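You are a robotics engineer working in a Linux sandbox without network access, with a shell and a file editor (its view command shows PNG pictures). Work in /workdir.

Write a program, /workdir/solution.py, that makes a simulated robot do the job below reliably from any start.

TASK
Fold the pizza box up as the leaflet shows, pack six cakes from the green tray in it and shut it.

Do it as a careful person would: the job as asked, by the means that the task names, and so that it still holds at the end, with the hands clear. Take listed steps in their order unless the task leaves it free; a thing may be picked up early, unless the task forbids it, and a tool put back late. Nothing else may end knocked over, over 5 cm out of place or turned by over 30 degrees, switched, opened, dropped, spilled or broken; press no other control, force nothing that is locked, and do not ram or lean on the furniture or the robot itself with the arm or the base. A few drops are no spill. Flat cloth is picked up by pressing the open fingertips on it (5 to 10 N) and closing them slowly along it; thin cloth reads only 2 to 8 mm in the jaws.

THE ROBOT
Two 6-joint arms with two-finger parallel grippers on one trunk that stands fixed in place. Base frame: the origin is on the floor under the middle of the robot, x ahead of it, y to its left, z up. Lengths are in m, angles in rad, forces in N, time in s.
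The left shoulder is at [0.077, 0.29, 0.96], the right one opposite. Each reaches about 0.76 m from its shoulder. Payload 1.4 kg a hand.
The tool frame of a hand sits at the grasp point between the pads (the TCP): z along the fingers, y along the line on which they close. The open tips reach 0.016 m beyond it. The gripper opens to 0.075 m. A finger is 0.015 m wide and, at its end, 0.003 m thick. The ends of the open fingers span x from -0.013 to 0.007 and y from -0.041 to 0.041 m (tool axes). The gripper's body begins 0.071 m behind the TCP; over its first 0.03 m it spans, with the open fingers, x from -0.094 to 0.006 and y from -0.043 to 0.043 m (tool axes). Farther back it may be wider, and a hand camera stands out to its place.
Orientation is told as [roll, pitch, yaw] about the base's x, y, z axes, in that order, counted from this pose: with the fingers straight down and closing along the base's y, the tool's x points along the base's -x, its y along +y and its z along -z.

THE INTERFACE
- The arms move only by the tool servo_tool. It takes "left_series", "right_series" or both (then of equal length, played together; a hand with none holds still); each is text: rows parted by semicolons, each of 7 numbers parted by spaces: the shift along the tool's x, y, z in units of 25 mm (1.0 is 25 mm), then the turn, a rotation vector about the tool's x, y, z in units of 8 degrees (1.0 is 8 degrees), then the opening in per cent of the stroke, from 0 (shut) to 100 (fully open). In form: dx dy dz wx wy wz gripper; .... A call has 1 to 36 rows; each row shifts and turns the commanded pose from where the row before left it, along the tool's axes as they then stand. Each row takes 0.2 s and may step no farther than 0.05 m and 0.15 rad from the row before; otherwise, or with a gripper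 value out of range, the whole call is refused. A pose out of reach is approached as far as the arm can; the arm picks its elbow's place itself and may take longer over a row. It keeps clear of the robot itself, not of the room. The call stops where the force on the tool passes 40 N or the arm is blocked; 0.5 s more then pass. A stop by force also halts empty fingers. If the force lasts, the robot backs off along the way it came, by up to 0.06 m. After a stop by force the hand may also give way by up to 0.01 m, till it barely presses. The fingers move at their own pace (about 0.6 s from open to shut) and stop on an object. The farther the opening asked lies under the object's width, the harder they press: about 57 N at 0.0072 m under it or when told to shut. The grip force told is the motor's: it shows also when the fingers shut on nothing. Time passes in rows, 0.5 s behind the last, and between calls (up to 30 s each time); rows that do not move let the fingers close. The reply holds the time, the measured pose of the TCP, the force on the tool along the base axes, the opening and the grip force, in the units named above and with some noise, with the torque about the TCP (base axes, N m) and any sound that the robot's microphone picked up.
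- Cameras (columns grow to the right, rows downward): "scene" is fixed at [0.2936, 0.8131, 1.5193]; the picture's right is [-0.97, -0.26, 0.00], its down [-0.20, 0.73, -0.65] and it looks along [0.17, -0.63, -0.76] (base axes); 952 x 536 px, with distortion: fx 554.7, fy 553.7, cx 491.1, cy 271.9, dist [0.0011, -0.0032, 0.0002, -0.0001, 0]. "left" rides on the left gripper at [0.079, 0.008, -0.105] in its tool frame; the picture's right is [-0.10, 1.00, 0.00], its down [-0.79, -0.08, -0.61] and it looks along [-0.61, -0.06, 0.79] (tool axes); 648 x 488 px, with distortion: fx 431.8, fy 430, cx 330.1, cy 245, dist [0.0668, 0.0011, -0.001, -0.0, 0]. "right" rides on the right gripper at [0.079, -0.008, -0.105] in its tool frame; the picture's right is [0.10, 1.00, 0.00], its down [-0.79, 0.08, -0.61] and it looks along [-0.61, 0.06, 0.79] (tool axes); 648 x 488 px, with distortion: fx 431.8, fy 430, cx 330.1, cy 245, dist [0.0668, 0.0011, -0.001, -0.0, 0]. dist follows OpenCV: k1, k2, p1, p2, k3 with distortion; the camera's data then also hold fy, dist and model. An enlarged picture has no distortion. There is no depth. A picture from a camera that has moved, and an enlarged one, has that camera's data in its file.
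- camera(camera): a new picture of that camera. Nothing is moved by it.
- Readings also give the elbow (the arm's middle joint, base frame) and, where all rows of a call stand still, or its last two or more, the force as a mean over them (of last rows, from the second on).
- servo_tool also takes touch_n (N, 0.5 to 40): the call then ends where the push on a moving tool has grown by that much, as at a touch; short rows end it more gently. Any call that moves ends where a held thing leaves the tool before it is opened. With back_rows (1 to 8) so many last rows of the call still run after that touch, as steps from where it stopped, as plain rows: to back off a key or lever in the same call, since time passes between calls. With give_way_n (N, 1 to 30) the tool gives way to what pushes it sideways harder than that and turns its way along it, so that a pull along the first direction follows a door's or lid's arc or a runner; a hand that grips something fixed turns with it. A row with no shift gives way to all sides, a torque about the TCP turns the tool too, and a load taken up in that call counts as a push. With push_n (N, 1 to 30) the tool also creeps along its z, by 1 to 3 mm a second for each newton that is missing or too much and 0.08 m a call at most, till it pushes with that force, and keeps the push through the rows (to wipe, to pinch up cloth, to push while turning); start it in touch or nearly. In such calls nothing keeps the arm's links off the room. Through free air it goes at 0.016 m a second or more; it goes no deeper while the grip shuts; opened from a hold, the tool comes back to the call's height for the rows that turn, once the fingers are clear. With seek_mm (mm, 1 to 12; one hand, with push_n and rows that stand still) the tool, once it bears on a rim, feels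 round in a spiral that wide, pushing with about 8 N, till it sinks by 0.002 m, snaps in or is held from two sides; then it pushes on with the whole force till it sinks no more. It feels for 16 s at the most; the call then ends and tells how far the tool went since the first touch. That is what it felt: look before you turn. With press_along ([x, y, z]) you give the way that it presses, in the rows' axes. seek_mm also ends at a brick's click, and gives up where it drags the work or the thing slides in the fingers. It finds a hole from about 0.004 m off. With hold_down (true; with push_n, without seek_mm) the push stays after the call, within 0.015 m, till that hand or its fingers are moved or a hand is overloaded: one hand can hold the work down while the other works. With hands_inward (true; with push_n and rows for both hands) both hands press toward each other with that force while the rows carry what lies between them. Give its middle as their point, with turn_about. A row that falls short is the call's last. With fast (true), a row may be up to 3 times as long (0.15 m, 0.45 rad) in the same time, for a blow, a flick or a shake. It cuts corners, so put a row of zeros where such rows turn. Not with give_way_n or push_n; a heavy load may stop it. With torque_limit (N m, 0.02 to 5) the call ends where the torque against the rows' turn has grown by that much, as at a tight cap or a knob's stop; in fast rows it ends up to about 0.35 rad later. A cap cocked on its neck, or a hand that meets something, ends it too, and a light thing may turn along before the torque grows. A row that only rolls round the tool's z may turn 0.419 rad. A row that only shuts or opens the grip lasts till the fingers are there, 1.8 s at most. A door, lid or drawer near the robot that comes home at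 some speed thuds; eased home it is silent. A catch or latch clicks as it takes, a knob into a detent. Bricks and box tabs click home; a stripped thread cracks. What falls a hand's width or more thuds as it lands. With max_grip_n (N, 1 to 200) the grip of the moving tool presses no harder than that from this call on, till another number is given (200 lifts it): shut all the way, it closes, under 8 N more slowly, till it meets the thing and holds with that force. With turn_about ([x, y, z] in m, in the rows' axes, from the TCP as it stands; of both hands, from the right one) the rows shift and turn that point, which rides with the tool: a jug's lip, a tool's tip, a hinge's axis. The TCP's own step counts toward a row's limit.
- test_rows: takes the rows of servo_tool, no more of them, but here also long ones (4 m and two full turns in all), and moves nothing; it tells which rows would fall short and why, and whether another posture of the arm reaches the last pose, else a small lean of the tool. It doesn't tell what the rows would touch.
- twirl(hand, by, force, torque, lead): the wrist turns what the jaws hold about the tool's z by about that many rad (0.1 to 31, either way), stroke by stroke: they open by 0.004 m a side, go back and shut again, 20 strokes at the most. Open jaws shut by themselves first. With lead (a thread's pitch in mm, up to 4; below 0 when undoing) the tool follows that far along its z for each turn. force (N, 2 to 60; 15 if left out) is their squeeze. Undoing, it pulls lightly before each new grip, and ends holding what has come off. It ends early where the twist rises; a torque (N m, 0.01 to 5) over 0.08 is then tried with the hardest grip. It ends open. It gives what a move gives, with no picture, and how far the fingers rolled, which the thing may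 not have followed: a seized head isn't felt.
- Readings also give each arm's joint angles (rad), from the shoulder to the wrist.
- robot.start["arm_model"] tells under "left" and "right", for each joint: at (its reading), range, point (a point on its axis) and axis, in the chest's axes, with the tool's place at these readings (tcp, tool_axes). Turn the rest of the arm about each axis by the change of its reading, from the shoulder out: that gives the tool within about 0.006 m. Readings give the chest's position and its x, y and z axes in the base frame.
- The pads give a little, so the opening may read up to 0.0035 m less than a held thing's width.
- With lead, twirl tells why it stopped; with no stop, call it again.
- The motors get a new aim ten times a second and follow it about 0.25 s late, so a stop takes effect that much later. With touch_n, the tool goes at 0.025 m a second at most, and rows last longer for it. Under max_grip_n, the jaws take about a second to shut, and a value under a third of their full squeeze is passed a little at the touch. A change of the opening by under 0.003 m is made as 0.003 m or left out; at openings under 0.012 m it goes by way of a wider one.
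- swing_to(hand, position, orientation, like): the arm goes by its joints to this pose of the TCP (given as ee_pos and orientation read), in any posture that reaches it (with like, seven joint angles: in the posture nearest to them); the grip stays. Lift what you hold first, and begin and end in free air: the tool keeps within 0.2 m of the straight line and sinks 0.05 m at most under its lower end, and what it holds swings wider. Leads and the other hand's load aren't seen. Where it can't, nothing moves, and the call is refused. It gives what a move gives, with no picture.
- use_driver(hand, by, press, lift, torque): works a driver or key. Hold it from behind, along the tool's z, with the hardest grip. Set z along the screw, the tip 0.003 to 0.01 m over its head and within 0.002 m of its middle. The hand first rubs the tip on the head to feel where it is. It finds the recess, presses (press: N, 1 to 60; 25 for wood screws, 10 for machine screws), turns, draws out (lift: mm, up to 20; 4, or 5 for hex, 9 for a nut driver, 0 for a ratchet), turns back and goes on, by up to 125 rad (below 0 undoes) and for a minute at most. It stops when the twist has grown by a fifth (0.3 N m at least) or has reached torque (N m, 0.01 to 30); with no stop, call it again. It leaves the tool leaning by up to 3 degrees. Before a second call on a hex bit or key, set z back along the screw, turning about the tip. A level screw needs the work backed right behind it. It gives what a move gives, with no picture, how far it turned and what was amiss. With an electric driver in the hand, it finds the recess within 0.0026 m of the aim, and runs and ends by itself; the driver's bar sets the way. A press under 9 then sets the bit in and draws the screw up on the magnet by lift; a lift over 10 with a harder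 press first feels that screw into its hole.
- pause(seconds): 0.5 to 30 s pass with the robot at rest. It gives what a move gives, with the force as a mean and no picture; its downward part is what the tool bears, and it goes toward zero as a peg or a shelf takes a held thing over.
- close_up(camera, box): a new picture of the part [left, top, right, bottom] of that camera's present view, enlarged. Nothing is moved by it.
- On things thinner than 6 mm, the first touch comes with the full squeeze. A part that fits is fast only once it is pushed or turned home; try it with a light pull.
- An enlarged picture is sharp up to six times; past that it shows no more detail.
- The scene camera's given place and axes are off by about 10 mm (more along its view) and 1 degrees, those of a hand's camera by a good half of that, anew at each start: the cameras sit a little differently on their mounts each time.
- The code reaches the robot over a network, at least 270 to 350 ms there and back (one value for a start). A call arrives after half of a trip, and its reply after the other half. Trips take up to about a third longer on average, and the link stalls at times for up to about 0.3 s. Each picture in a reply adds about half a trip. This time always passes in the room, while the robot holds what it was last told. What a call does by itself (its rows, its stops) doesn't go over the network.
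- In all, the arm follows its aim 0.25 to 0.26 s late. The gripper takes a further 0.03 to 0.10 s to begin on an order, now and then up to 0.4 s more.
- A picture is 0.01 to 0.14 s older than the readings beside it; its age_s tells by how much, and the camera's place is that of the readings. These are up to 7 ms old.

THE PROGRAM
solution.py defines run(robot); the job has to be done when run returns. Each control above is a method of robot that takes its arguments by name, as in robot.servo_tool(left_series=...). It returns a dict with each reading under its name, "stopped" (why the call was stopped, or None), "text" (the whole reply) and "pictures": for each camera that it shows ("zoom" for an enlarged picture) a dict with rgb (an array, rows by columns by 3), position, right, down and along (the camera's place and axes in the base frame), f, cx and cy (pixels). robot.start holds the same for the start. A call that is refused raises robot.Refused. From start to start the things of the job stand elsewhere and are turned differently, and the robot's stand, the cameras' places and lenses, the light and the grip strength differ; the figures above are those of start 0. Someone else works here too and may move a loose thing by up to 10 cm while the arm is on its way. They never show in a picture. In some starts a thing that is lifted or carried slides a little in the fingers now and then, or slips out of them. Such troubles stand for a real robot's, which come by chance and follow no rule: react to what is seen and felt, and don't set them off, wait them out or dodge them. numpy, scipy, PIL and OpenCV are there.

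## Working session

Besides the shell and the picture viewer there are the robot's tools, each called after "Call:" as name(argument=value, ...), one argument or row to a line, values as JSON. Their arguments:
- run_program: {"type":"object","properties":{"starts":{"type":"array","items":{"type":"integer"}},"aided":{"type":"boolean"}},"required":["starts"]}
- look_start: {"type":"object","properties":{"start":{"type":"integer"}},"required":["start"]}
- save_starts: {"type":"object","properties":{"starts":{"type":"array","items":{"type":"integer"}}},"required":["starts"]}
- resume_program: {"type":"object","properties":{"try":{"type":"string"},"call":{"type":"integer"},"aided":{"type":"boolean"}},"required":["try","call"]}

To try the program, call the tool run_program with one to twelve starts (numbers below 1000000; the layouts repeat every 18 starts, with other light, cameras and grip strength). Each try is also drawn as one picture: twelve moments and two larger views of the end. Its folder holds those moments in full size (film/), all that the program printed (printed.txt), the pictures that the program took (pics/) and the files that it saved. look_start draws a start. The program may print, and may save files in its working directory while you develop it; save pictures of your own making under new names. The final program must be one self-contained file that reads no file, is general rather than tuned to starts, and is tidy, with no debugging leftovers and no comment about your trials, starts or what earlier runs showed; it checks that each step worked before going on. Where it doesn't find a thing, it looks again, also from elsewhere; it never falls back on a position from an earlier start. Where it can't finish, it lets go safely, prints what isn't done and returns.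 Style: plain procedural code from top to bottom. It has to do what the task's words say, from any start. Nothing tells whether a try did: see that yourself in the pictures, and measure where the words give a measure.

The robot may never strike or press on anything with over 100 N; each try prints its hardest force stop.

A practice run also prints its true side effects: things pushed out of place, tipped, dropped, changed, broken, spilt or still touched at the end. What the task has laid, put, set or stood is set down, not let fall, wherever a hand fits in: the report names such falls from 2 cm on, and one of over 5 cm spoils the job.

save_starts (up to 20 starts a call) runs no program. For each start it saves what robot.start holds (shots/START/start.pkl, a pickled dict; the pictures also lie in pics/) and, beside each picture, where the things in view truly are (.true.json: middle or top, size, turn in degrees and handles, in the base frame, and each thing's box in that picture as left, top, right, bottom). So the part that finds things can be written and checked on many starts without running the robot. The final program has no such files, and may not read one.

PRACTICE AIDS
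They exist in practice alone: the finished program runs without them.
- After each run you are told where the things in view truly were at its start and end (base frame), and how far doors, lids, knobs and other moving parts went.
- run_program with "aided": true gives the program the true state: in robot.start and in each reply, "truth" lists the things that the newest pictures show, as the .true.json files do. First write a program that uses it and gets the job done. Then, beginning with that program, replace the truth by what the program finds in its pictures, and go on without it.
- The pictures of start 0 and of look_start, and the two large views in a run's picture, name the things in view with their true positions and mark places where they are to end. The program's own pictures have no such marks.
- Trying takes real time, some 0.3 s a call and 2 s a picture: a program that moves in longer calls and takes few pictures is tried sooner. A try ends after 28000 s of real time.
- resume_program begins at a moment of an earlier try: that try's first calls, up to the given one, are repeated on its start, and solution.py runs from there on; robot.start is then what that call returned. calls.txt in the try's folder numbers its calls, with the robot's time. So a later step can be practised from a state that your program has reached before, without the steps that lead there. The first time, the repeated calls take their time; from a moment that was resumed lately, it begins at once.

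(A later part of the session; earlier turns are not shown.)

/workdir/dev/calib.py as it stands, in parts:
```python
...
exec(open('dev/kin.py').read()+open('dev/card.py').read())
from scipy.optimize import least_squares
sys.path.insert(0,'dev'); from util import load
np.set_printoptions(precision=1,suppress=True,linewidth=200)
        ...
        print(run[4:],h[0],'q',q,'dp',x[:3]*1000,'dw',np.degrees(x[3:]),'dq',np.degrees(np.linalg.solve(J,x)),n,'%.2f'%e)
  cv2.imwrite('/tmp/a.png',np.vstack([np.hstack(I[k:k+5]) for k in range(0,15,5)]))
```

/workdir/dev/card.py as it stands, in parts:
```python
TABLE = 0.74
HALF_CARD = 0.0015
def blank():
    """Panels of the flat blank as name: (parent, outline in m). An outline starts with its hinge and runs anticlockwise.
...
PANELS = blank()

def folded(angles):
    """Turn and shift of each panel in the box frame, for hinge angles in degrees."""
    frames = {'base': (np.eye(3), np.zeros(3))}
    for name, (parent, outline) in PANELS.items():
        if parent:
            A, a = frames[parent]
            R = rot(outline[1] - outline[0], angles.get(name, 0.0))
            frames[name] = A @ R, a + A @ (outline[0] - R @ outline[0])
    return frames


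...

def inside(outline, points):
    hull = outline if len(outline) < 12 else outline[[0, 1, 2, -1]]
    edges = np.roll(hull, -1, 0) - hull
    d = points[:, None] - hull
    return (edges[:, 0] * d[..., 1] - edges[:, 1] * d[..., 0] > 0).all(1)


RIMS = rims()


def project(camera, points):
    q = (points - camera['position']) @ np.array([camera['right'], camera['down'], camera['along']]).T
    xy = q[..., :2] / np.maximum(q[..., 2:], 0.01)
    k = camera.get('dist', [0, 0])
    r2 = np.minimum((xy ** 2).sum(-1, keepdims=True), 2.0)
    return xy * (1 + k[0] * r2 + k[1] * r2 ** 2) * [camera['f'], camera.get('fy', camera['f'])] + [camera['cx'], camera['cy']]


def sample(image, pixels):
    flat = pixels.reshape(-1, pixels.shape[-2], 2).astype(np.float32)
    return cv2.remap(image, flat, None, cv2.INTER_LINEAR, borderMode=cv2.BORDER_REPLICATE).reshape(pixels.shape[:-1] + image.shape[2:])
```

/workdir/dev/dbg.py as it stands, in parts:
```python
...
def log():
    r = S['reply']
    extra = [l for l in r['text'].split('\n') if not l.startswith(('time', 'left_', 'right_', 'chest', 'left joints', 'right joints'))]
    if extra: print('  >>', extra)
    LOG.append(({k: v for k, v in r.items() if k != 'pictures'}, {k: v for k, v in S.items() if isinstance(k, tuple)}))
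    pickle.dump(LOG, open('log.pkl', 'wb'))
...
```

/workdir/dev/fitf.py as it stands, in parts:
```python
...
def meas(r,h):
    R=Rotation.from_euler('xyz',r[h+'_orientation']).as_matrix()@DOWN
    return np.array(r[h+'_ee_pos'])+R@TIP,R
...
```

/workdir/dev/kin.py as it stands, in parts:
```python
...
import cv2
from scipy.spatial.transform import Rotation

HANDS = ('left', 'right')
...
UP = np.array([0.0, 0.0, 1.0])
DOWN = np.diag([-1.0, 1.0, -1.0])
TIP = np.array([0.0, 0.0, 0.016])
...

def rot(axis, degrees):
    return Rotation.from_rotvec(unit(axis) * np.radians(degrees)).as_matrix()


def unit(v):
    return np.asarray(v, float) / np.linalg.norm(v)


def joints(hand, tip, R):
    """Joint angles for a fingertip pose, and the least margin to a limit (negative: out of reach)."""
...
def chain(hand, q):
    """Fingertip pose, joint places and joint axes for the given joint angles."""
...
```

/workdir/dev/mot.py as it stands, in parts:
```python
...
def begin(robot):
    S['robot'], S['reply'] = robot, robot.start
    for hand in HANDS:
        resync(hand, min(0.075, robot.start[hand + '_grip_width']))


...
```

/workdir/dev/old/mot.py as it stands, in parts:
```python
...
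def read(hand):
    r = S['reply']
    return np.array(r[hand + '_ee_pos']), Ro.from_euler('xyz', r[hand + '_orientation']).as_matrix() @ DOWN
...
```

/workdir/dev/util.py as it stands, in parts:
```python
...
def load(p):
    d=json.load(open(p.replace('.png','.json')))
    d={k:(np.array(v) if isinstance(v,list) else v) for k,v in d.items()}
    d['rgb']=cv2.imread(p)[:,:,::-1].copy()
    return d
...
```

```bash
cd /workdir
python3 - <<'E'
import re
s=open('/workdir/dev/kin.py').read()
s=s.replace("""def rot(axis, degrees):
    return Rotation.from_rotvec(unit(axis) * np.radians(degrees)).as_matrix()
""","""def turned(vector):
    return cv2.Rodrigues(np.asarray(vector, float))[0]


def rot(axis, degrees):
    return turned(unit(axis) * np.radians(degrees))
""").replace("from scipy.spatial","from scipy.optimize import least_squares\nfrom scipy.spatial")
open('/workdir/dev/kin.py','w').write(s)
s=open('/workdir/dev/card.py').read()
s=s[:s.index("def folded")]+'''def inside(outline, points):
    hull = outline if len(outline) < 12 else outline[[0, 1, 2, -1]]
    edges = np.roll(hull, -1, 0) - hull
    d = points[:, None] - hull
    return (edges[:, 0] * d[..., 1] - edges[:, 1] * d[..., 0] > 0).all(1)


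def rims():
    """Points along the cut edges, the direction into the card at each, and its panel."""
    slots = [np.array([(u, -0.0735, HALF_CARD), (u + 0.0365, -0.0735, HALF_CARD), (u + 0.0365, -0.0785, HALF_CARD), (u, -0.0785, HALF_CARD)])
             for u in (-0.074, 0.0375)]
    points = []
    for name, outline in [(name, outline) for name, (_, outline) in PANELS.items()] + [('base', slot) for slot in slots]:
        others = [o for other, (_, o) in PANELS.items() if other != name]
        for a, b in zip(outline, np.roll(outline, -1, 0)):
            n, inward = int(np.linalg.norm(b - a) / 0.005), np.cross(UP, unit(b - a))
            points += [(p, inward, NAMES.index(name)) for p in (a + (b - a) * (k + 0.5) / n for k in range(n))
                       if not any(inside(o, (p - 0.001 * inward)[None])[0] for o in others)]
    return [np.array(column) for column in zip(*points)]


NAMES = list(PANELS)
RIM, RIM_INWARD, RIM_PANEL = rims()

# What is estimated from pictures: the box's place (x, y, turn), its hinge angles (degrees), each arm's errors
# (joint offsets, shift of its base, its camera's seat), the scene camera's seat and the wobble of one view.
X = {'box': np.zeros(3), 'left': np.zeros(15), 'right': np.zeros(15), 'scene': np.zeros(6), 'wobble': np.zeros(6),
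     **{name: np.zeros(1) for name in NAMES[1:]}}


def box_frame():
    return np.array([*X['box'][:2], TABLE]), turned(UP * X['box'][2])


def panel_frames():
    """Turn and shift that take each panel from the flat blank to where it is in the base frame."""
    frames = {'base': box_frame()[::-1]}
    for name in NAMES[1:]:
        parent, outline = PANELS[name]
        A, a = frames[parent]
        R = rot(outline[1] - outline[0], X[name][0])
        frames[name] = A @ R, a + A @ (outline[0] - R @ outline[0])
    return [np.array(column) for column in zip(*frames.values())]


def placed(points, panels):
    turns, shifts = panel_frames()
    return np.einsum('nij,nj->ni', turns[panels], points) + shifts[panels]
'''
open('/workdir/dev/card.py','w').write(s)
E
cat > dev/see.py <<'E'


ARM_DOUBT = np.array([0.025, 0.015, 0.015, 0.04, 0.05, 0.08, 0.012, 0.012, 0.012, 0.005, 0.005, 0.005, 0.012, 0.012, 0.012])
SCENE_DOUBT = np.array([0.01, 0.01, 0.02, 0.018, 0.018, 0.018])
WOBBLE = np.array([0.001, 0.001, 0.001, 0.005, 0.005, 0.005])
BOX_DOUBT = np.array([0.05, 0.05, 0.3])


def read_pose(reply, hand):
    R = Rotation.from_euler('xyz', reply[hand + '_orientation']).as_matrix() @ DOWN
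    return np.array(reply[hand + '_ee_pos']) + R @ TIP, R


def true_pose(hand, tip, R):
    tip, R = chain(hand, joints(hand, tip, R)[0] + X[hand][:6])[:2]
    return tip + X[hand][6:9], R


def view_of(name, picture, reply):
    """A picture with what is needed to place its camera, and an image in which card is brighter than table."""
    view = dict(picture, name=name, axes=np.array([picture['right'], picture['down'], picture['along']], float).T)
    view['logs'] = np.log(cv2.GaussianBlur(np.asarray(picture['rgb'], np.float32), (0, 0), 1.0) + 5)
    view['cardness'] = view['logs'] @ np.float32([-0.5, 1.0, 0.5])
    view['open'] = np.zeros(view['cardness'].shape, np.float32)
    view['open'][4:-4, 4:-4] = 1
    if name in HANDS:
        view['tool'] = read_pose(reply, name)
        tip, R = true_pose(name, *view['tool'])
        for sign in (-1, 1):
            finger = np.array([(0.006, -0.002, 0.002), (0.006, 0.005, 0.002), (-0.012, 0.005, 0.002), (-0.012, -0.002, 0.002), (0.008, -0.004, -0.076),
                               (0.008, 0.027, -0.076), (-0.085, -0.004, -0.072), (-0.085, 0.02, -0.072), (0.008, 0.027, -0.065)])
            finger = (finger + [0, reply[name + '_grip_width'] / 2, 0]) * [1, sign, 1]
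            hull = cv2.convexHull(project(view, tip + finger @ R.T).astype(np.int32))
            cv2.fillPoly(view['open'], [hull], 0)
            cv2.polylines(view['open'], [hull], True, 0, 24)
        view['open'][410:] = 0
    return view


def lens(view):
    """Place and axes of a view's camera under the present estimates."""
    position, axes = np.array(view['position'], float), view['axes']
    seat = X[view['name']][-6:] + X['wobble']
    position, axes = position + axes @ seat[:3], axes @ turned(seat[3:])
    if view['name'] in HANDS:
        tip, R = true_pose(view['name'], *view['tool'])
        change = R @ view['tool'][1].T
        position, axes = tip + change @ (position - view['tool'][0]), change @ axes
    return position, axes


def project(view, points):
    position, axes = lens(view)
    q = (points - position) @ axes
    xy = q[..., :2] / np.maximum(q[..., 2:], 0.01)
    k = view.get('dist', (0, 0))
    r2 = np.minimum((xy ** 2).sum(-1, keepdims=True), 2.0)
    return xy * (1 + k[0] * r2 + k[1] * r2 ** 2) * [view['f'], view.get('fy', view['f'])] + [view['cx'], view['cy']]


def sample(image, pixels):
    flat = np.clip(pixels, -9999, 9999).reshape(-1, pixels.shape[-2], 2).astype(np.float32)
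    return cv2.remap(image, flat, None, cv2.INTER_LINEAR, borderMode=cv2.BORDER_REPLICATE).reshape(pixels.shape[:-1] + image.shape[2:])


def visible_rim(view, panels=NAMES):
    """The rim points of these panels, on the face turned to the camera, that no other panel hides."""
    eye = lens(view)[0]
    turns, shifts = panel_frames()
    eyes = np.einsum('nji,nj->ni', turns, eye - shifts)
    keep = np.isin(RIM_PANEL, [NAMES.index(name) for name in panels])
    points, inward, panel = RIM[keep].copy(), RIM_INWARD[keep], RIM_PANEL[keep]
    points[:, 2] += np.sign(eyes[panel, 2] - HALF_CARD) * HALF_CARD
    world = placed(points, panel)
    seen = np.ones(len(points), bool)
    for k, name in enumerate(NAMES):
        local = (world - shifts[k]) @ turns[k]
        part = (HALF_CARD - local[:, 2]) / (eyes[k, 2] - local[:, 2] + 1e-9)
        seen &= ~((panel != k) & (part > 0) & (part < 1) & inside(PANELS[name][1], local + part[:, None] * (eyes[k] - local)))
    points, inward, panel, world = points[seen], inward[seen], panel[seen], world[seen]
    pixels = project(view, world)
    tangent = project(view, placed(points + np.cross(inward, UP) * 0.001, panel)) - pixels
    normal = tangent[:, ::-1] * [-1, 1] / (np.linalg.norm(tangent, axis=1, keepdims=True) + 1e-9)
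    normal *= np.sign(((project(view, placed(points + inward * 0.001, panel)) - pixels) * normal).sum(1, keepdims=True))
    return points, panel, pixels, normal


def edge_strength(view, pixels, normal, width=1.5):
    """How clearly the picture steps up to card along the normal at these pixels, from 0 to 1."""
    along = normal[..., ::-1] * [-2, 2]
    step = sum(sample(view['cardness'], pixels + normal * width + k * along) - sample(view['cardness'], pixels - normal * width + k * along)
               for k in (-1, 0, 1)) / 3
    step = np.maximum(step, 0)
    return step / (step + 0.15) * sample(view['open'], pixels)


def match(view, reach):
    """Pairs the visible rim points with the picture's edges within reach (pixels)."""
    points, panel, pixels, normal = visible_rim(view)
    if not len(points):
        return view, points, panel, pixels, normal, 0
    offsets = np.arange(-reach, reach + 0.1, 0.5)
    strength = edge_strength(view, pixels[:, None] + normal[:, None] * offsets[:, None], normal[:, None])
    best = (strength * np.exp(-0.5 * (offsets / reach) ** 2 * (reach > 4))).argmax(1)
    good = (strength[np.arange(len(best)), best] > 0.28) & (best > 0) & (best < len(offsets) - 1)
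    expected = sample(view['open'], pixels[None]).sum()
    return view, points[good], panel[good], (pixels + normal * offsets[best][:, None])[good], normal[good], expected


def misfit(pairs):
    return np.concatenate([((project(view, placed(points, panel)) - pixels) * normal).sum(1) for view, points, panel, pixels, normal, _ in pairs])


def solve(pairs, priors, scale=1.5):
    """Adjusts the estimates named in priors (name: (expected value, doubt)) to the paired points."""
    centre, doubt = (np.concatenate([np.broadcast_to(prior[k], X[name].shape) for name, prior in priors.items()]) for k in (0, 1))
    ends = np.cumsum([len(X[name]) for name in priors])[:-1]

    def residual(x):
        X.update(zip(priors, np.split(centre + x * doubt, ends)))
        error = misfit(pairs) / scale
        return np.concatenate([0.5 * np.sign(error) * np.sqrt(np.log1p(error ** 2)), x])

    residual(least_squares(residual, (np.concatenate([X[name] for name in priors]) - centre) / doubt, max_nfev=12, xtol=1e-4).x)


def refine(views, doubts, reaches=(12, 7, 4, 3)):
    priors = {name: (X[name].copy(), doubt) for name, doubt in doubts.items()}
    for reach in reaches:
        solve([match(view, reach) for view in views], priors, max(1.2, reach / 3))


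def support(view):
    """How many rim points lie on edges of the picture, and what part of those in view that is."""
    pairs = match(view, 3)
    count = (np.abs(misfit([pairs])) < 2).sum()
    return count, count / max(pairs[-1], 1)


def search_box(view, shift, turn, step):
    """Puts the box where its rim fits the picture best, within this shift and turn."""
    points, panel, _, normal = visible_rim(view)
    pick = slice(None, None, 2)
    centre = box_frame()[0]
    world = placed(points, panel)[pick] - centre
    blur = np.clip(0.4 * step * view['f'] / np.linalg.norm(lens(view)[0] - centre), 1.5, 8)
    soft = cv2.GaussianBlur(view['cardness'], (0, 0), blur)
    slope = np.dstack(np.gradient(soft)[::-1]) * (2.5 * blur * view['open'][..., None])
    slope = (slope / (np.linalg.norm(slope, axis=2, keepdims=True) + 0.15)).astype(np.float32)
    steps = np.arange(-round(shift / step), round(shift / step) + 1) * step
    shifts = np.stack(np.meshgrid(steps, steps, [0.0]), -1).reshape(-1, 3)
    best = -1
    for angle in np.arange(-round(turn / step / 4), round(turn / step / 4) + 1) * step * 4:
        base = centre + world @ turned(UP * angle).T
        tangent = np.einsum('nij,nj->ni', panel_frames()[0][panel[pick]], np.cross(RIM_INWARD[nearest_rim(points[pick])], UP)) @ turned(UP * angle).T
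        direction = project(view, base + 0.001 * tangent) - project(view, base)
        direction = direction[:, ::-1] * [-1, 1] / (np.linalg.norm(direction, axis=1, keepdims=True) + 1e-9)
        direction *= np.sign((direction * normal[pick]).sum(1, keepdims=True))
        score = np.maximum((sample(slope, project(view, base + shifts[:, None])) * direction).sum(-1), -0.1).sum(1)
        if score.max() > best:
            best, change = score.max(), [*shifts[score.argmax()][:2], angle]
    X['box'] = X['box'] + change
E
python3 - <<'E'
s=open('/workdir/dev/see.py').read()
a=s.index("        tangent = np.einsum('nij,nj->ni', panel_frames()[0][panel[pick]]"); b=s.index("        score = np.maximum")
s=s[:a]+"        direction = normal[pick] @ turned(UP * angle)[:2, :2]\n"+s[b:]
open('/workdir/dev/see.py','w').write(s)
E
cat > dev/off.py <<'E'
import sys,glob,json,time,pickle
for _f in ['kin','card','see']: exec(open('/workdir/dev/%s.py'%_f).read())
sys.path.insert(0,'/workdir/dev'); from util import load
np.set_printoptions(precision=1,suppress=True,linewidth=200)
def draw(view,k=1.0):
    im=np.asarray(view['rgb'])[:,:,::-1].copy(); im=np.clip(im*np.clip(110/np.median(im),1,3),0,255).astype(np.uint8); im[view['open']==0]//=2
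    im=cv2.resize(im,None,fx=k,fy=k,interpolation=cv2.INTER_AREA)
    _,_,p,n=visible_rim(view); s=edge_strength(view,p[:,None]+n[:,None]*np.arange(-2,2.1)[:,None],n[:,None]).max(1)
    for q,a in zip(p,s): cv2.circle(im,tuple(np.clip((q+.5)*k-.5,-999,2999).round().astype(int)),1,(0,255,0) if a>.28 else (0,0,255),-1)
    return im
def sheet(I,cols,f='/tmp/a.png'):
    H=max(i.shape[0] for i in I); W=max(i.shape[1] for i in I); I=[cv2.copyMakeBorder(i,0,H-i.shape[0],0,W-i.shape[1],0) for i in I]
    while len(I)%cols: I.append(I[0]*0)
    cv2.imwrite(f,np.vstack([np.hstack(I[k:k+cols]) for k in range(0,len(I),cols)]))
def reset():
    for k in X: X[k]=np.zeros_like(X[k])
E
cat > /tmp/t.py <<'E'
exec(open('/workdir/dev/off.py').read())
I=[]
for i in range(18):
    reset(); st=pickle.load(open(f'shots/{i}/start.pkl','rb'))
    T=[t for c in ['scene','left','right'] for t in json.load(open(f'shots/{i}/pics/000_{c}.true.json'))['things'] if t['name']=='pizza box'][0]
    t0=time.time(); v=view_of('scene',st['pictures']['scene'],st)
    X['box']=np.array([0.44,0.18,0.0]); search_box(v,0.24,0.9,0.008); t1=time.time()
    refine([v],{'box':BOX_DOUBT,'scene':SCENE_DOUBT},(7,4,3))
    print(i,(X['box'][:2]-T['centre'][:2])*1000,'%.1f'%(np.degrees(X['box'][2])-T['yaw']),support(v),'%.1f %.1f'%(t1-t0,time.time()-t1))
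    c=project(v,box_frame()[0]+[0,.07,0]).astype(int); im=cv2.copyMakeBorder(draw(v),200,200,200,200,0); I.append(im[c[1]+40:c[1]+360,c[0]+40:c[0]+360])
sheet(I,6)
E
python3 /tmp/t.py
```

```text
0 [2.6 6.2] -0.2 (np.int64(440), np.float64(0.9977324263038548)) 3.5 0.1
1 [18.2 -0.5] 1.8 (np.int64(434), np.float64(0.9841269841269841)) 3.6 0.1
2 [-4.2 -4.9] 0.2 (np.int64(440), np.float64(0.9977324263038548)) 3.7 0.1
3 [ 1. -5.] 0.1 (np.int64(433), np.float64(0.981859410430839)) 3.6 0.1
4 [-1.9  5.9] 0.0 (np.int64(441), np.float64(1.0)) 3.6 0.1
5 [3.6 4.3] 0.4 (np.int64(436), np.float64(0.9886621315192744)) 3.5 0.1
6 [11.1 -2.7] 0.0 (np.int64(438), np.float64(0.9931972789115646)) 3.6 0.1
7 [-6.3  7.9] -0.7 (np.int64(440), np.float64(0.9977324263038548)) 3.7 0.1
8 [-18.4  22. ] 0.8 (np.int64(345), np.float64(0.782312925170068)) 3.5 0.1
9 [-6.6  6.5] -0.8 (np.int64(439), np.float64(0.9954648526077098)) 3.6 0.1
10 [ 5.2 -5.9] 0.2 (np.int64(440), np.float64(0.9977324263038548)) 3.8 0.1
11 [-2.1  1.4] -1.0 (np.int64(423), np.float64(0.9591836734693877)) 3.8 0.1
12 [-15.1  -2.1] -1.3 (np.int64(419), np.float64(0.9501133786848073)) 3.8 0.1
13 [2.1 2.9] -0.2 (np.int64(432), np.float64(0.9795918367346939)) 3.9 0.1
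14 [-12.4 -15.2] -2.3 (np.int64(437), np.float64(0.9909297052154195)) 3.6 0.1
15 [3.9 1.6] 0.7 (np.int64(441), np.float64(1.0)) 3.7 0.1
16 [ 12.9 -10.4] -0.5 (np.int64(354), np.float64(0.8027210884353742)) 3.8 0.1
17 [-2.3 -0.1] -0.1 (np.int64(339), np.float64(0.7687074829931972)) 4.0 0.1
```

View /tmp/a.png

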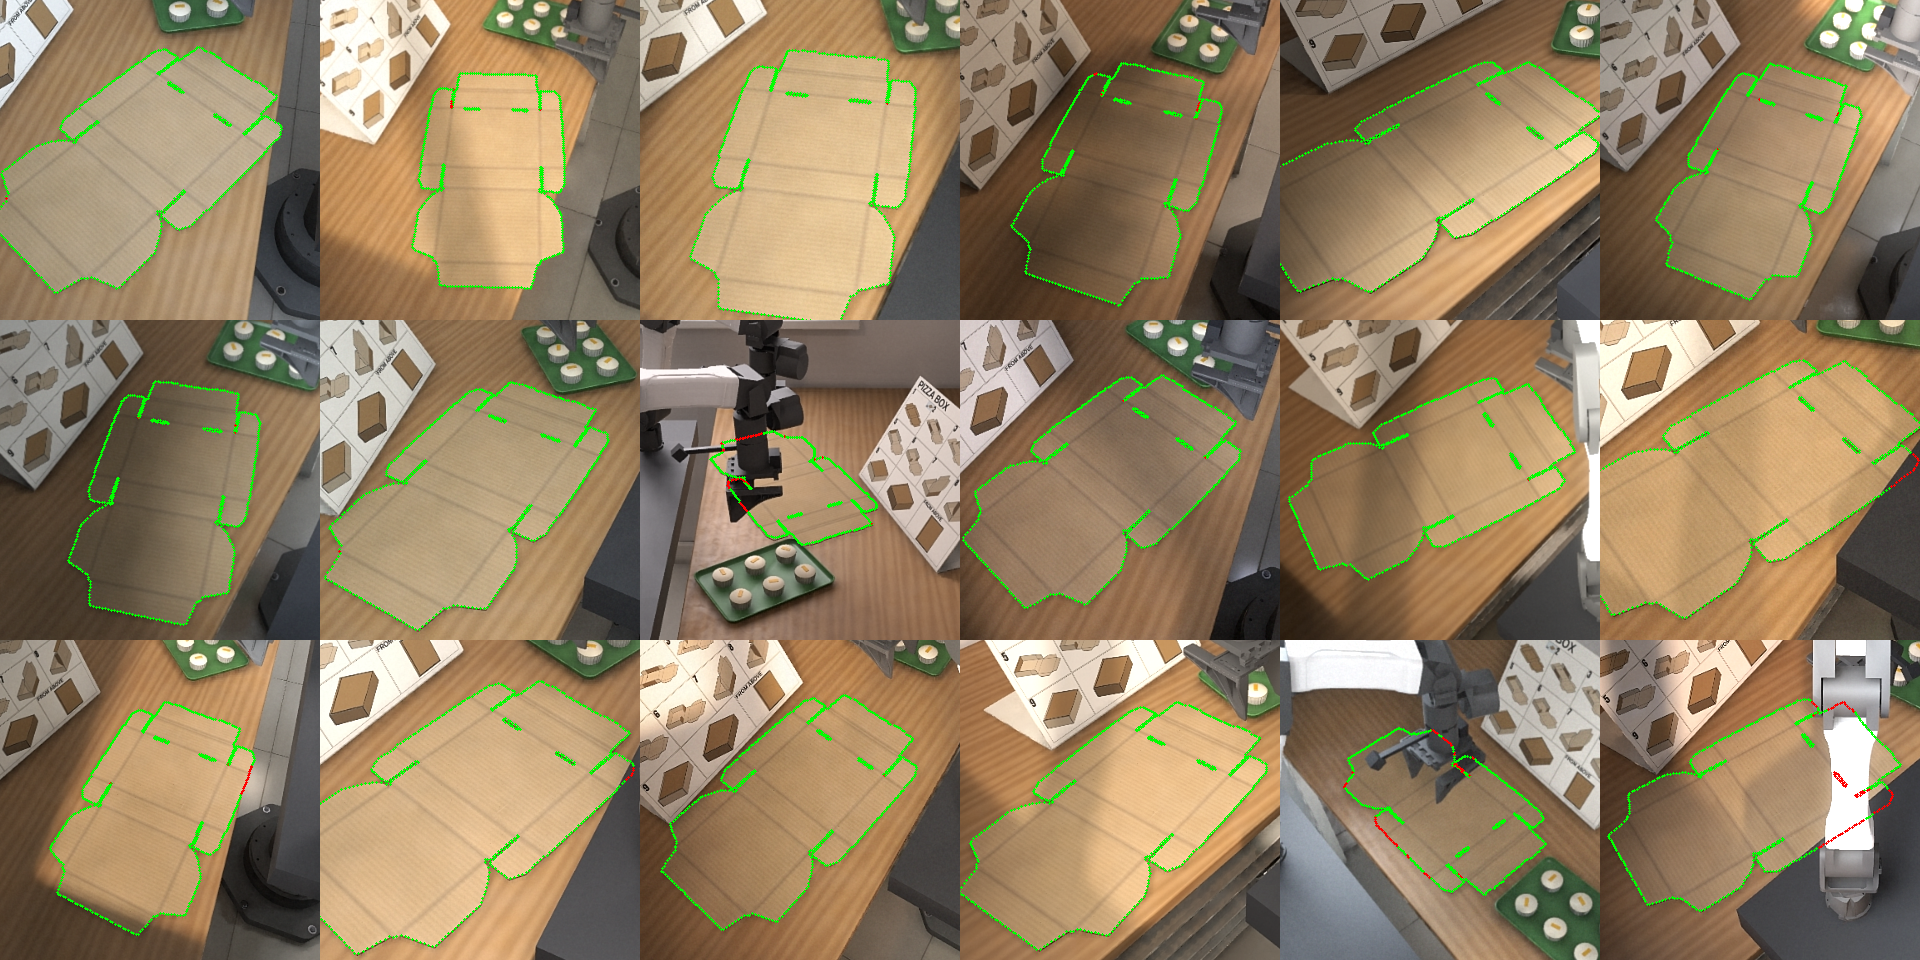

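```bash
cd /workdir; cat >> dev/see.py <<'E'


def calibrate(hand, views, scene):
    """Finds the arm's errors from its pictures of the box; returns the part of the rim points that agree."""
    pairs = [match(scene, 3)] if scene else []
    priors = {hand: (0, ARM_DOUBT), 'box': (X['box'].copy(), BOX_DOUBT), 'scene': (0, SCENE_DOUBT)} if scene else {hand: (0, ARM_DOUBT)}
    for view in views:
        box = X['box']
        search_box(view, 0.04, 0.16, 0.005)
        refine([view], {'box': BOX_DOUBT, 'wobble': WOBBLE * 8}, (16, 10, 6, 3))
        if support(view)[1] > 0.6:
            pairs.append(match(view, 3))
        X['box'], X['wobble'] = box, np.zeros(6)
        if pairs:
            solve(pairs, priors, 20)
            solve(pairs, priors, 3)
    pairs = pairs[:bool(scene)] + [match(view, 5) for view in views]
    solve(pairs, priors)
    return np.mean([support(view)[1] for view in views])
E
cat > /tmp/t.py <<'E'
exec(open('/workdir/dev/off.py').read())
I=[]
for run,o,yaw in [('013_start3',[0.435,0.186],6),('013_start5',[0.493,0.153],8),('013_start10',[0.46,0.209],-19)]:
    reset(); L=pickle.load(open(f'runs/{run}/log.pkl','rb'))
    sc=view_of('scene',load(f'runs/{run}/pics/000_scene.png'),None)
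    X['box']=np.array([0.44,0.18,0.0]); search_box(sc,0.24,0.9,0.008); refine([sc],{'box':BOX_DOUBT,'scene':SCENE_DOUBT},(7,4,3))
    for h in HANDS:
        V=[]
        for f in sorted(glob.glob(f'runs/{run}/pics/*_{h}.png'))[1:(10 if h=='left' else 6)]:
            c=load(f); r=min((r for r,_ in L),key=lambda r:np.linalg.norm(read_pose(r,h)[0]+read_pose(r,h)[1]@[.079,0,-.121]-c['position']))
            V.append(view_of(h,c,r))
        t0=time.time(); s=calibrate(h,V[:6],sc if h=='left' else None)
        print(run,h,'%.2f %.1fs'%(s,time.time()-t0),'box',(X['box'][:2]-o)*1000,'%.1f'%(np.degrees(X['box'][2])-yaw),'dq',np.degrees(X[h][:6]),X[h][6:12]*1000,np.degrees(X[h][12:]))
        for v in V:
            b=X['box']; s0=support(v)[1]; refine([v],{'box':BOX_DOUBT,'wobble':WOBBLE}); print('   ',(X['box']-b)*[1000,1000,57.3],X['wobble']*[1000,1000,1000,57,57,57],'%.2f %.2f'%(s0,support(v)[1])); 
            if run=='013_start5' : I.append(draw(v,.6))
            X['box']=b; X['wobble']*=0
sheet(I,5)
E
python3 /tmp/t.py
```

```text
013_start3 left 0.94 4.8s box [-5.1 -3.8] -0.1 dq [ 0.1 -0.3 -0.6  2.3 -1.1 -3.1] [ 3.5 -0.7 -6.6  0.1 -2.7 -4.6] [-0.9 -0.2 -0.2]
    [ 0.6  0.2 -0.1] [ 0.  -0.   0.1  0.  -0.2 -0.1] 0.99 0.99
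    [-0.2 -0.4 -0.3] [ 0.  -0.1  0.1 -0.1 -0.   0. ] 1.02 1.02
    [-0.7  1.9  0. ] [-0.1 -0.2  0.1  0.1  0.   0.1] 0.90 0.94
    [ 0.5  3.1 -0. ] [ 0.  -0.   0.   0.   0.1  0.2] 0.89 0.92
    [-1.1 -0.8 -0.1] [ 0.2 -0.5  0.2  0.   0.   0. ] 0.91 0.94
    [-0.5  2.   0.1] [-0.  -0.4  0.2  0.1  0.1  0.2] 0.94 1.01
    [ 0.2  0.9 -0. ] [-0.3  0.3 -0.5 -0.1 -0.3 -0.1] 0.36 1.01
    [-1.6 -1.1 -0.3] [-0.  -0.9  0.7  0.2  0.1  0.1] 0.78 0.91
    [-1.7 -3.4  0.2] [-0.1 -0.8  0.8  0.3 -0.1 -0.1] 0.65 0.93
013_start3 right 0.89 2.7s box [-5.1 -3.8] -0.1 dq [-0.5 -0.3 -0.5 -0.2 -1.1 -1.9] [-11.1   1.3 -12.3  -1.3  -1.9  -0.6] [0.1 0.2 0.1]
    [0.7 0.1 0.2] [ 0.   0.  -0.   0.   0.1  0. ] 0.95 0.96
    [ 1.3  0.9 -0.2] [ 0.1  0.5 -0.4 -0.   0.1  0.1] 0.95 1.00
    [-0.1 -0.1  0.2] [ 0.  -0.2  0.2 -0.   0.   0. ] 0.89 0.91
    [-0.  -0.4 -0.3] [ 0.  -0.5  0.3 -0.   0.1  0.2] 0.85 0.95
    [-0.1  1.7 -0.3] [-0.1  0.1 -0.2 -0.1 -0.   0.1] 0.83 0.85
013_start5 left 0.92 4.2s box [-2.2  3.4] 0.3 dq [-0.1 -0.5  0.1  1.2  0.8 -1.8] [ 4.3  1.  -4.4  1.8  3.7  1.2] [0.  0.2 0. ]
    [-0.1  0.3 -0.1] [ 0.1 -0.3  0.5 -0.  -0.1 -0.1] 0.84 0.86
    [ 0.5 -1.6 -0.2] [ 0.  -0.1  0.1 -0.2 -0.  -0. ] 1.02 1.01
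    [-1.2  1.7  0.2] [-0.2 -0.3  0.2  0.2 -0.   0.1] 0.82 0.98
    [0.5 2.  0.1] [ 0.  -0.1  0.  -0.   0.1  0.2] 0.99 1.01
    [-1.2 -1.9  0.2] [ 0.1 -0.5  0.2  0.1 -0.  -0.1] 0.88 0.96
    [ 0.2 -0.6 -0.2] [ 0.   0.  -0.1  0.   0.   0. ] 1.00 1.00
    [-0.6  1.   0.3] [-0.  -0.3  0.2  0.1  0.1  0.2] 0.95 0.95
    [0.9 0.5 0.1] [-0.1  0.1 -0.2 -0.  -0.3 -0.1] 0.87 1.01
    [-0.5 -2.4  0.1] [-0.  -0.8  0.5  0.3 -0.1 -0.1] 0.62 0.84
013_start5 right 0.84 2.9s box [-2.2  3.4] 0.3 dq [ 0.7 -1.  -0.1  2.  -4.6 -6. ] [ -4.3  10.7 -12.4   9.3  -0.1  10.3] [-0.2  1.1  0.2]
    [0.5 1.2 0.2] [-0.   0.2 -0.1 -0.   0.1  0.1] 0.99 1.02
    [-1.4  0.7 -0.3] [ 0.3 -0.2  0.4 -0.1  0.   0.1] 0.80 0.82
    [1.4 0.  0.1] [ 0.1  0.3 -0.2 -0.1 -0.1 -0.1] 0.81 0.86
    [-1.6 -0.1  0.3] [ 0.2 -0.2  0.2 -0.   0.1  0.1] 0.91 0.92
    [ 1.9 -0.6 -0.7] [-0.1  0.3 -0.2  0.1 -0.  -0.2] 0.67 0.77
013_start10 left 0.90 4.9s box [-7.4 -8.7] -0.0 dq [-0.1 -0.8  0.8  2.5 -1.7 -6.7] [ 8.   1.  -6.6 -0.1  6.5  2.8] [0.  0.5 0.2]
    [-0.9  1.  -0.3] [-0.1  0.2 -0.5  0.1 -0.1 -0.1] 0.79 0.86
    [-0.5 -0.3 -0.7] [ 0. -0.  0. -0. -0. -0.] 0.84 1.00
    [-0.9  1.7 -0.4] [-0.1 -0.4  0.2  0.1  0.   0.2] 0.92 1.01
    [ 0.6  1.6 -0. ] [ 0.  -0.   0.   0.   0.   0.1] 0.96 1.00
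    [-1.2 -1.1  0. ] [ 0.1 -0.2  0.1  0.1  0.   0. ] 0.95 1.00
    [ 0.3  0.9 -0. ] [-0.  -0.   0.1 -0.   0.  -0. ] 0.97 1.01
    [-1.5  0.5  0.3] [ 0.  -0.5  0.2  0.1  0.1  0.1] 0.91 0.96
    [-0.1  1.5 -0.2] [-0.6  0.6 -1.2 -0.1 -0.4 -0.2] 0.33 0.98
    [-0.2 -1.  -0.4] [-0.  -0.5  0.4  0.1 -0.1 -0.1] 0.58 0.68
013_start10 right 0.76 2.7s box [-7.4 -8.7] -0.0 dq [-0.4 -1.5  1.1 -0.4 -0.9  0.5] [ -8.8  -1.3 -16.   -1.1  -0.8   1.9] [-0.4 -0.3 -0.1]
    [ 0.6 -0.3  0.1] [ 0.  -0.   0.   0.1 -0.1 -0.1] 0.82 0.81
    [ 2.2  0.1 -0. ] [ 0.   0.1 -0.1 -0.1  0.2  0.2] 0.90 0.93
    [ 0.6 -0.6  0.3] [ 0.1  0.4 -0.2 -0.1  0.1  0.1] 0.88 0.88
    [ 1.8  0.4 -0.2] [-0.1  0.1 -0.1  0.4 -0.  -0.3] 0.70 0.76
    [ 5.7 -3.1 -0.3] [ 0.1 -0.6  0.6  0.3  0.  -0.1] 0.47 0.63
```

View /tmp/a.png

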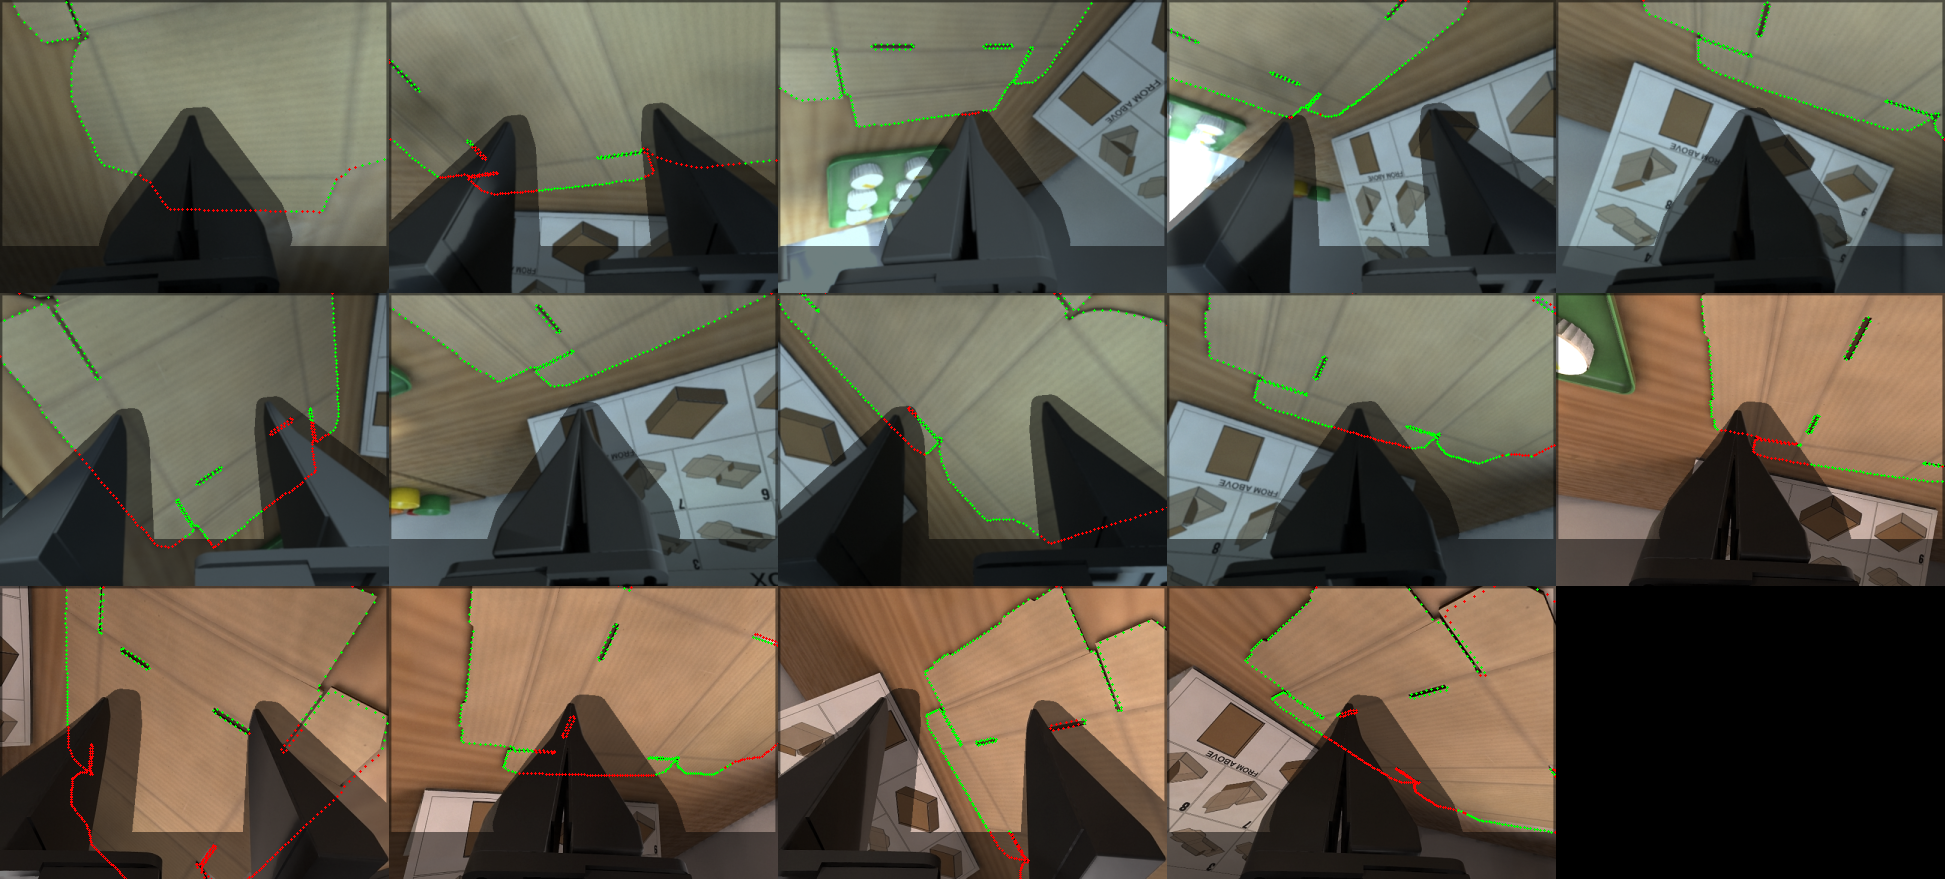

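```bash
cd /workdir; ls; ls dev runs; wc -l dev/*.py
```

```text
__pycache__
dev
pics
runs
shots
solution.py
start0
dev:
calib.py
calib2.py
card.py
dbg.py
e5.py
fitf.py
fitk.py
geo.py
kin.py
lay.py
mk.sh
mot.py
off.py
old
see.py
sheet.py
util.py

runs:
002_start13
003_start13
004_start3
005_start3
006_start3
007_start3
008_start3
009_start3
010_start3
011_start3
012_start13
013_start10
013_start3
013_start5
   46 dev/calib.py
   32 dev/calib2.py
   80 dev/card.py
   46 dev/dbg.py
   37 dev/e5.py
   20 dev/fitf.py
   22 dev/fitk.py
   17 dev/geo.py
   58 dev/kin.py
   13 dev/lay.py
   82 dev/mot.py
   16 dev/off.py
  178 dev/see.py
   14 dev/sheet.py
   19 dev/util.py
  680 total
```

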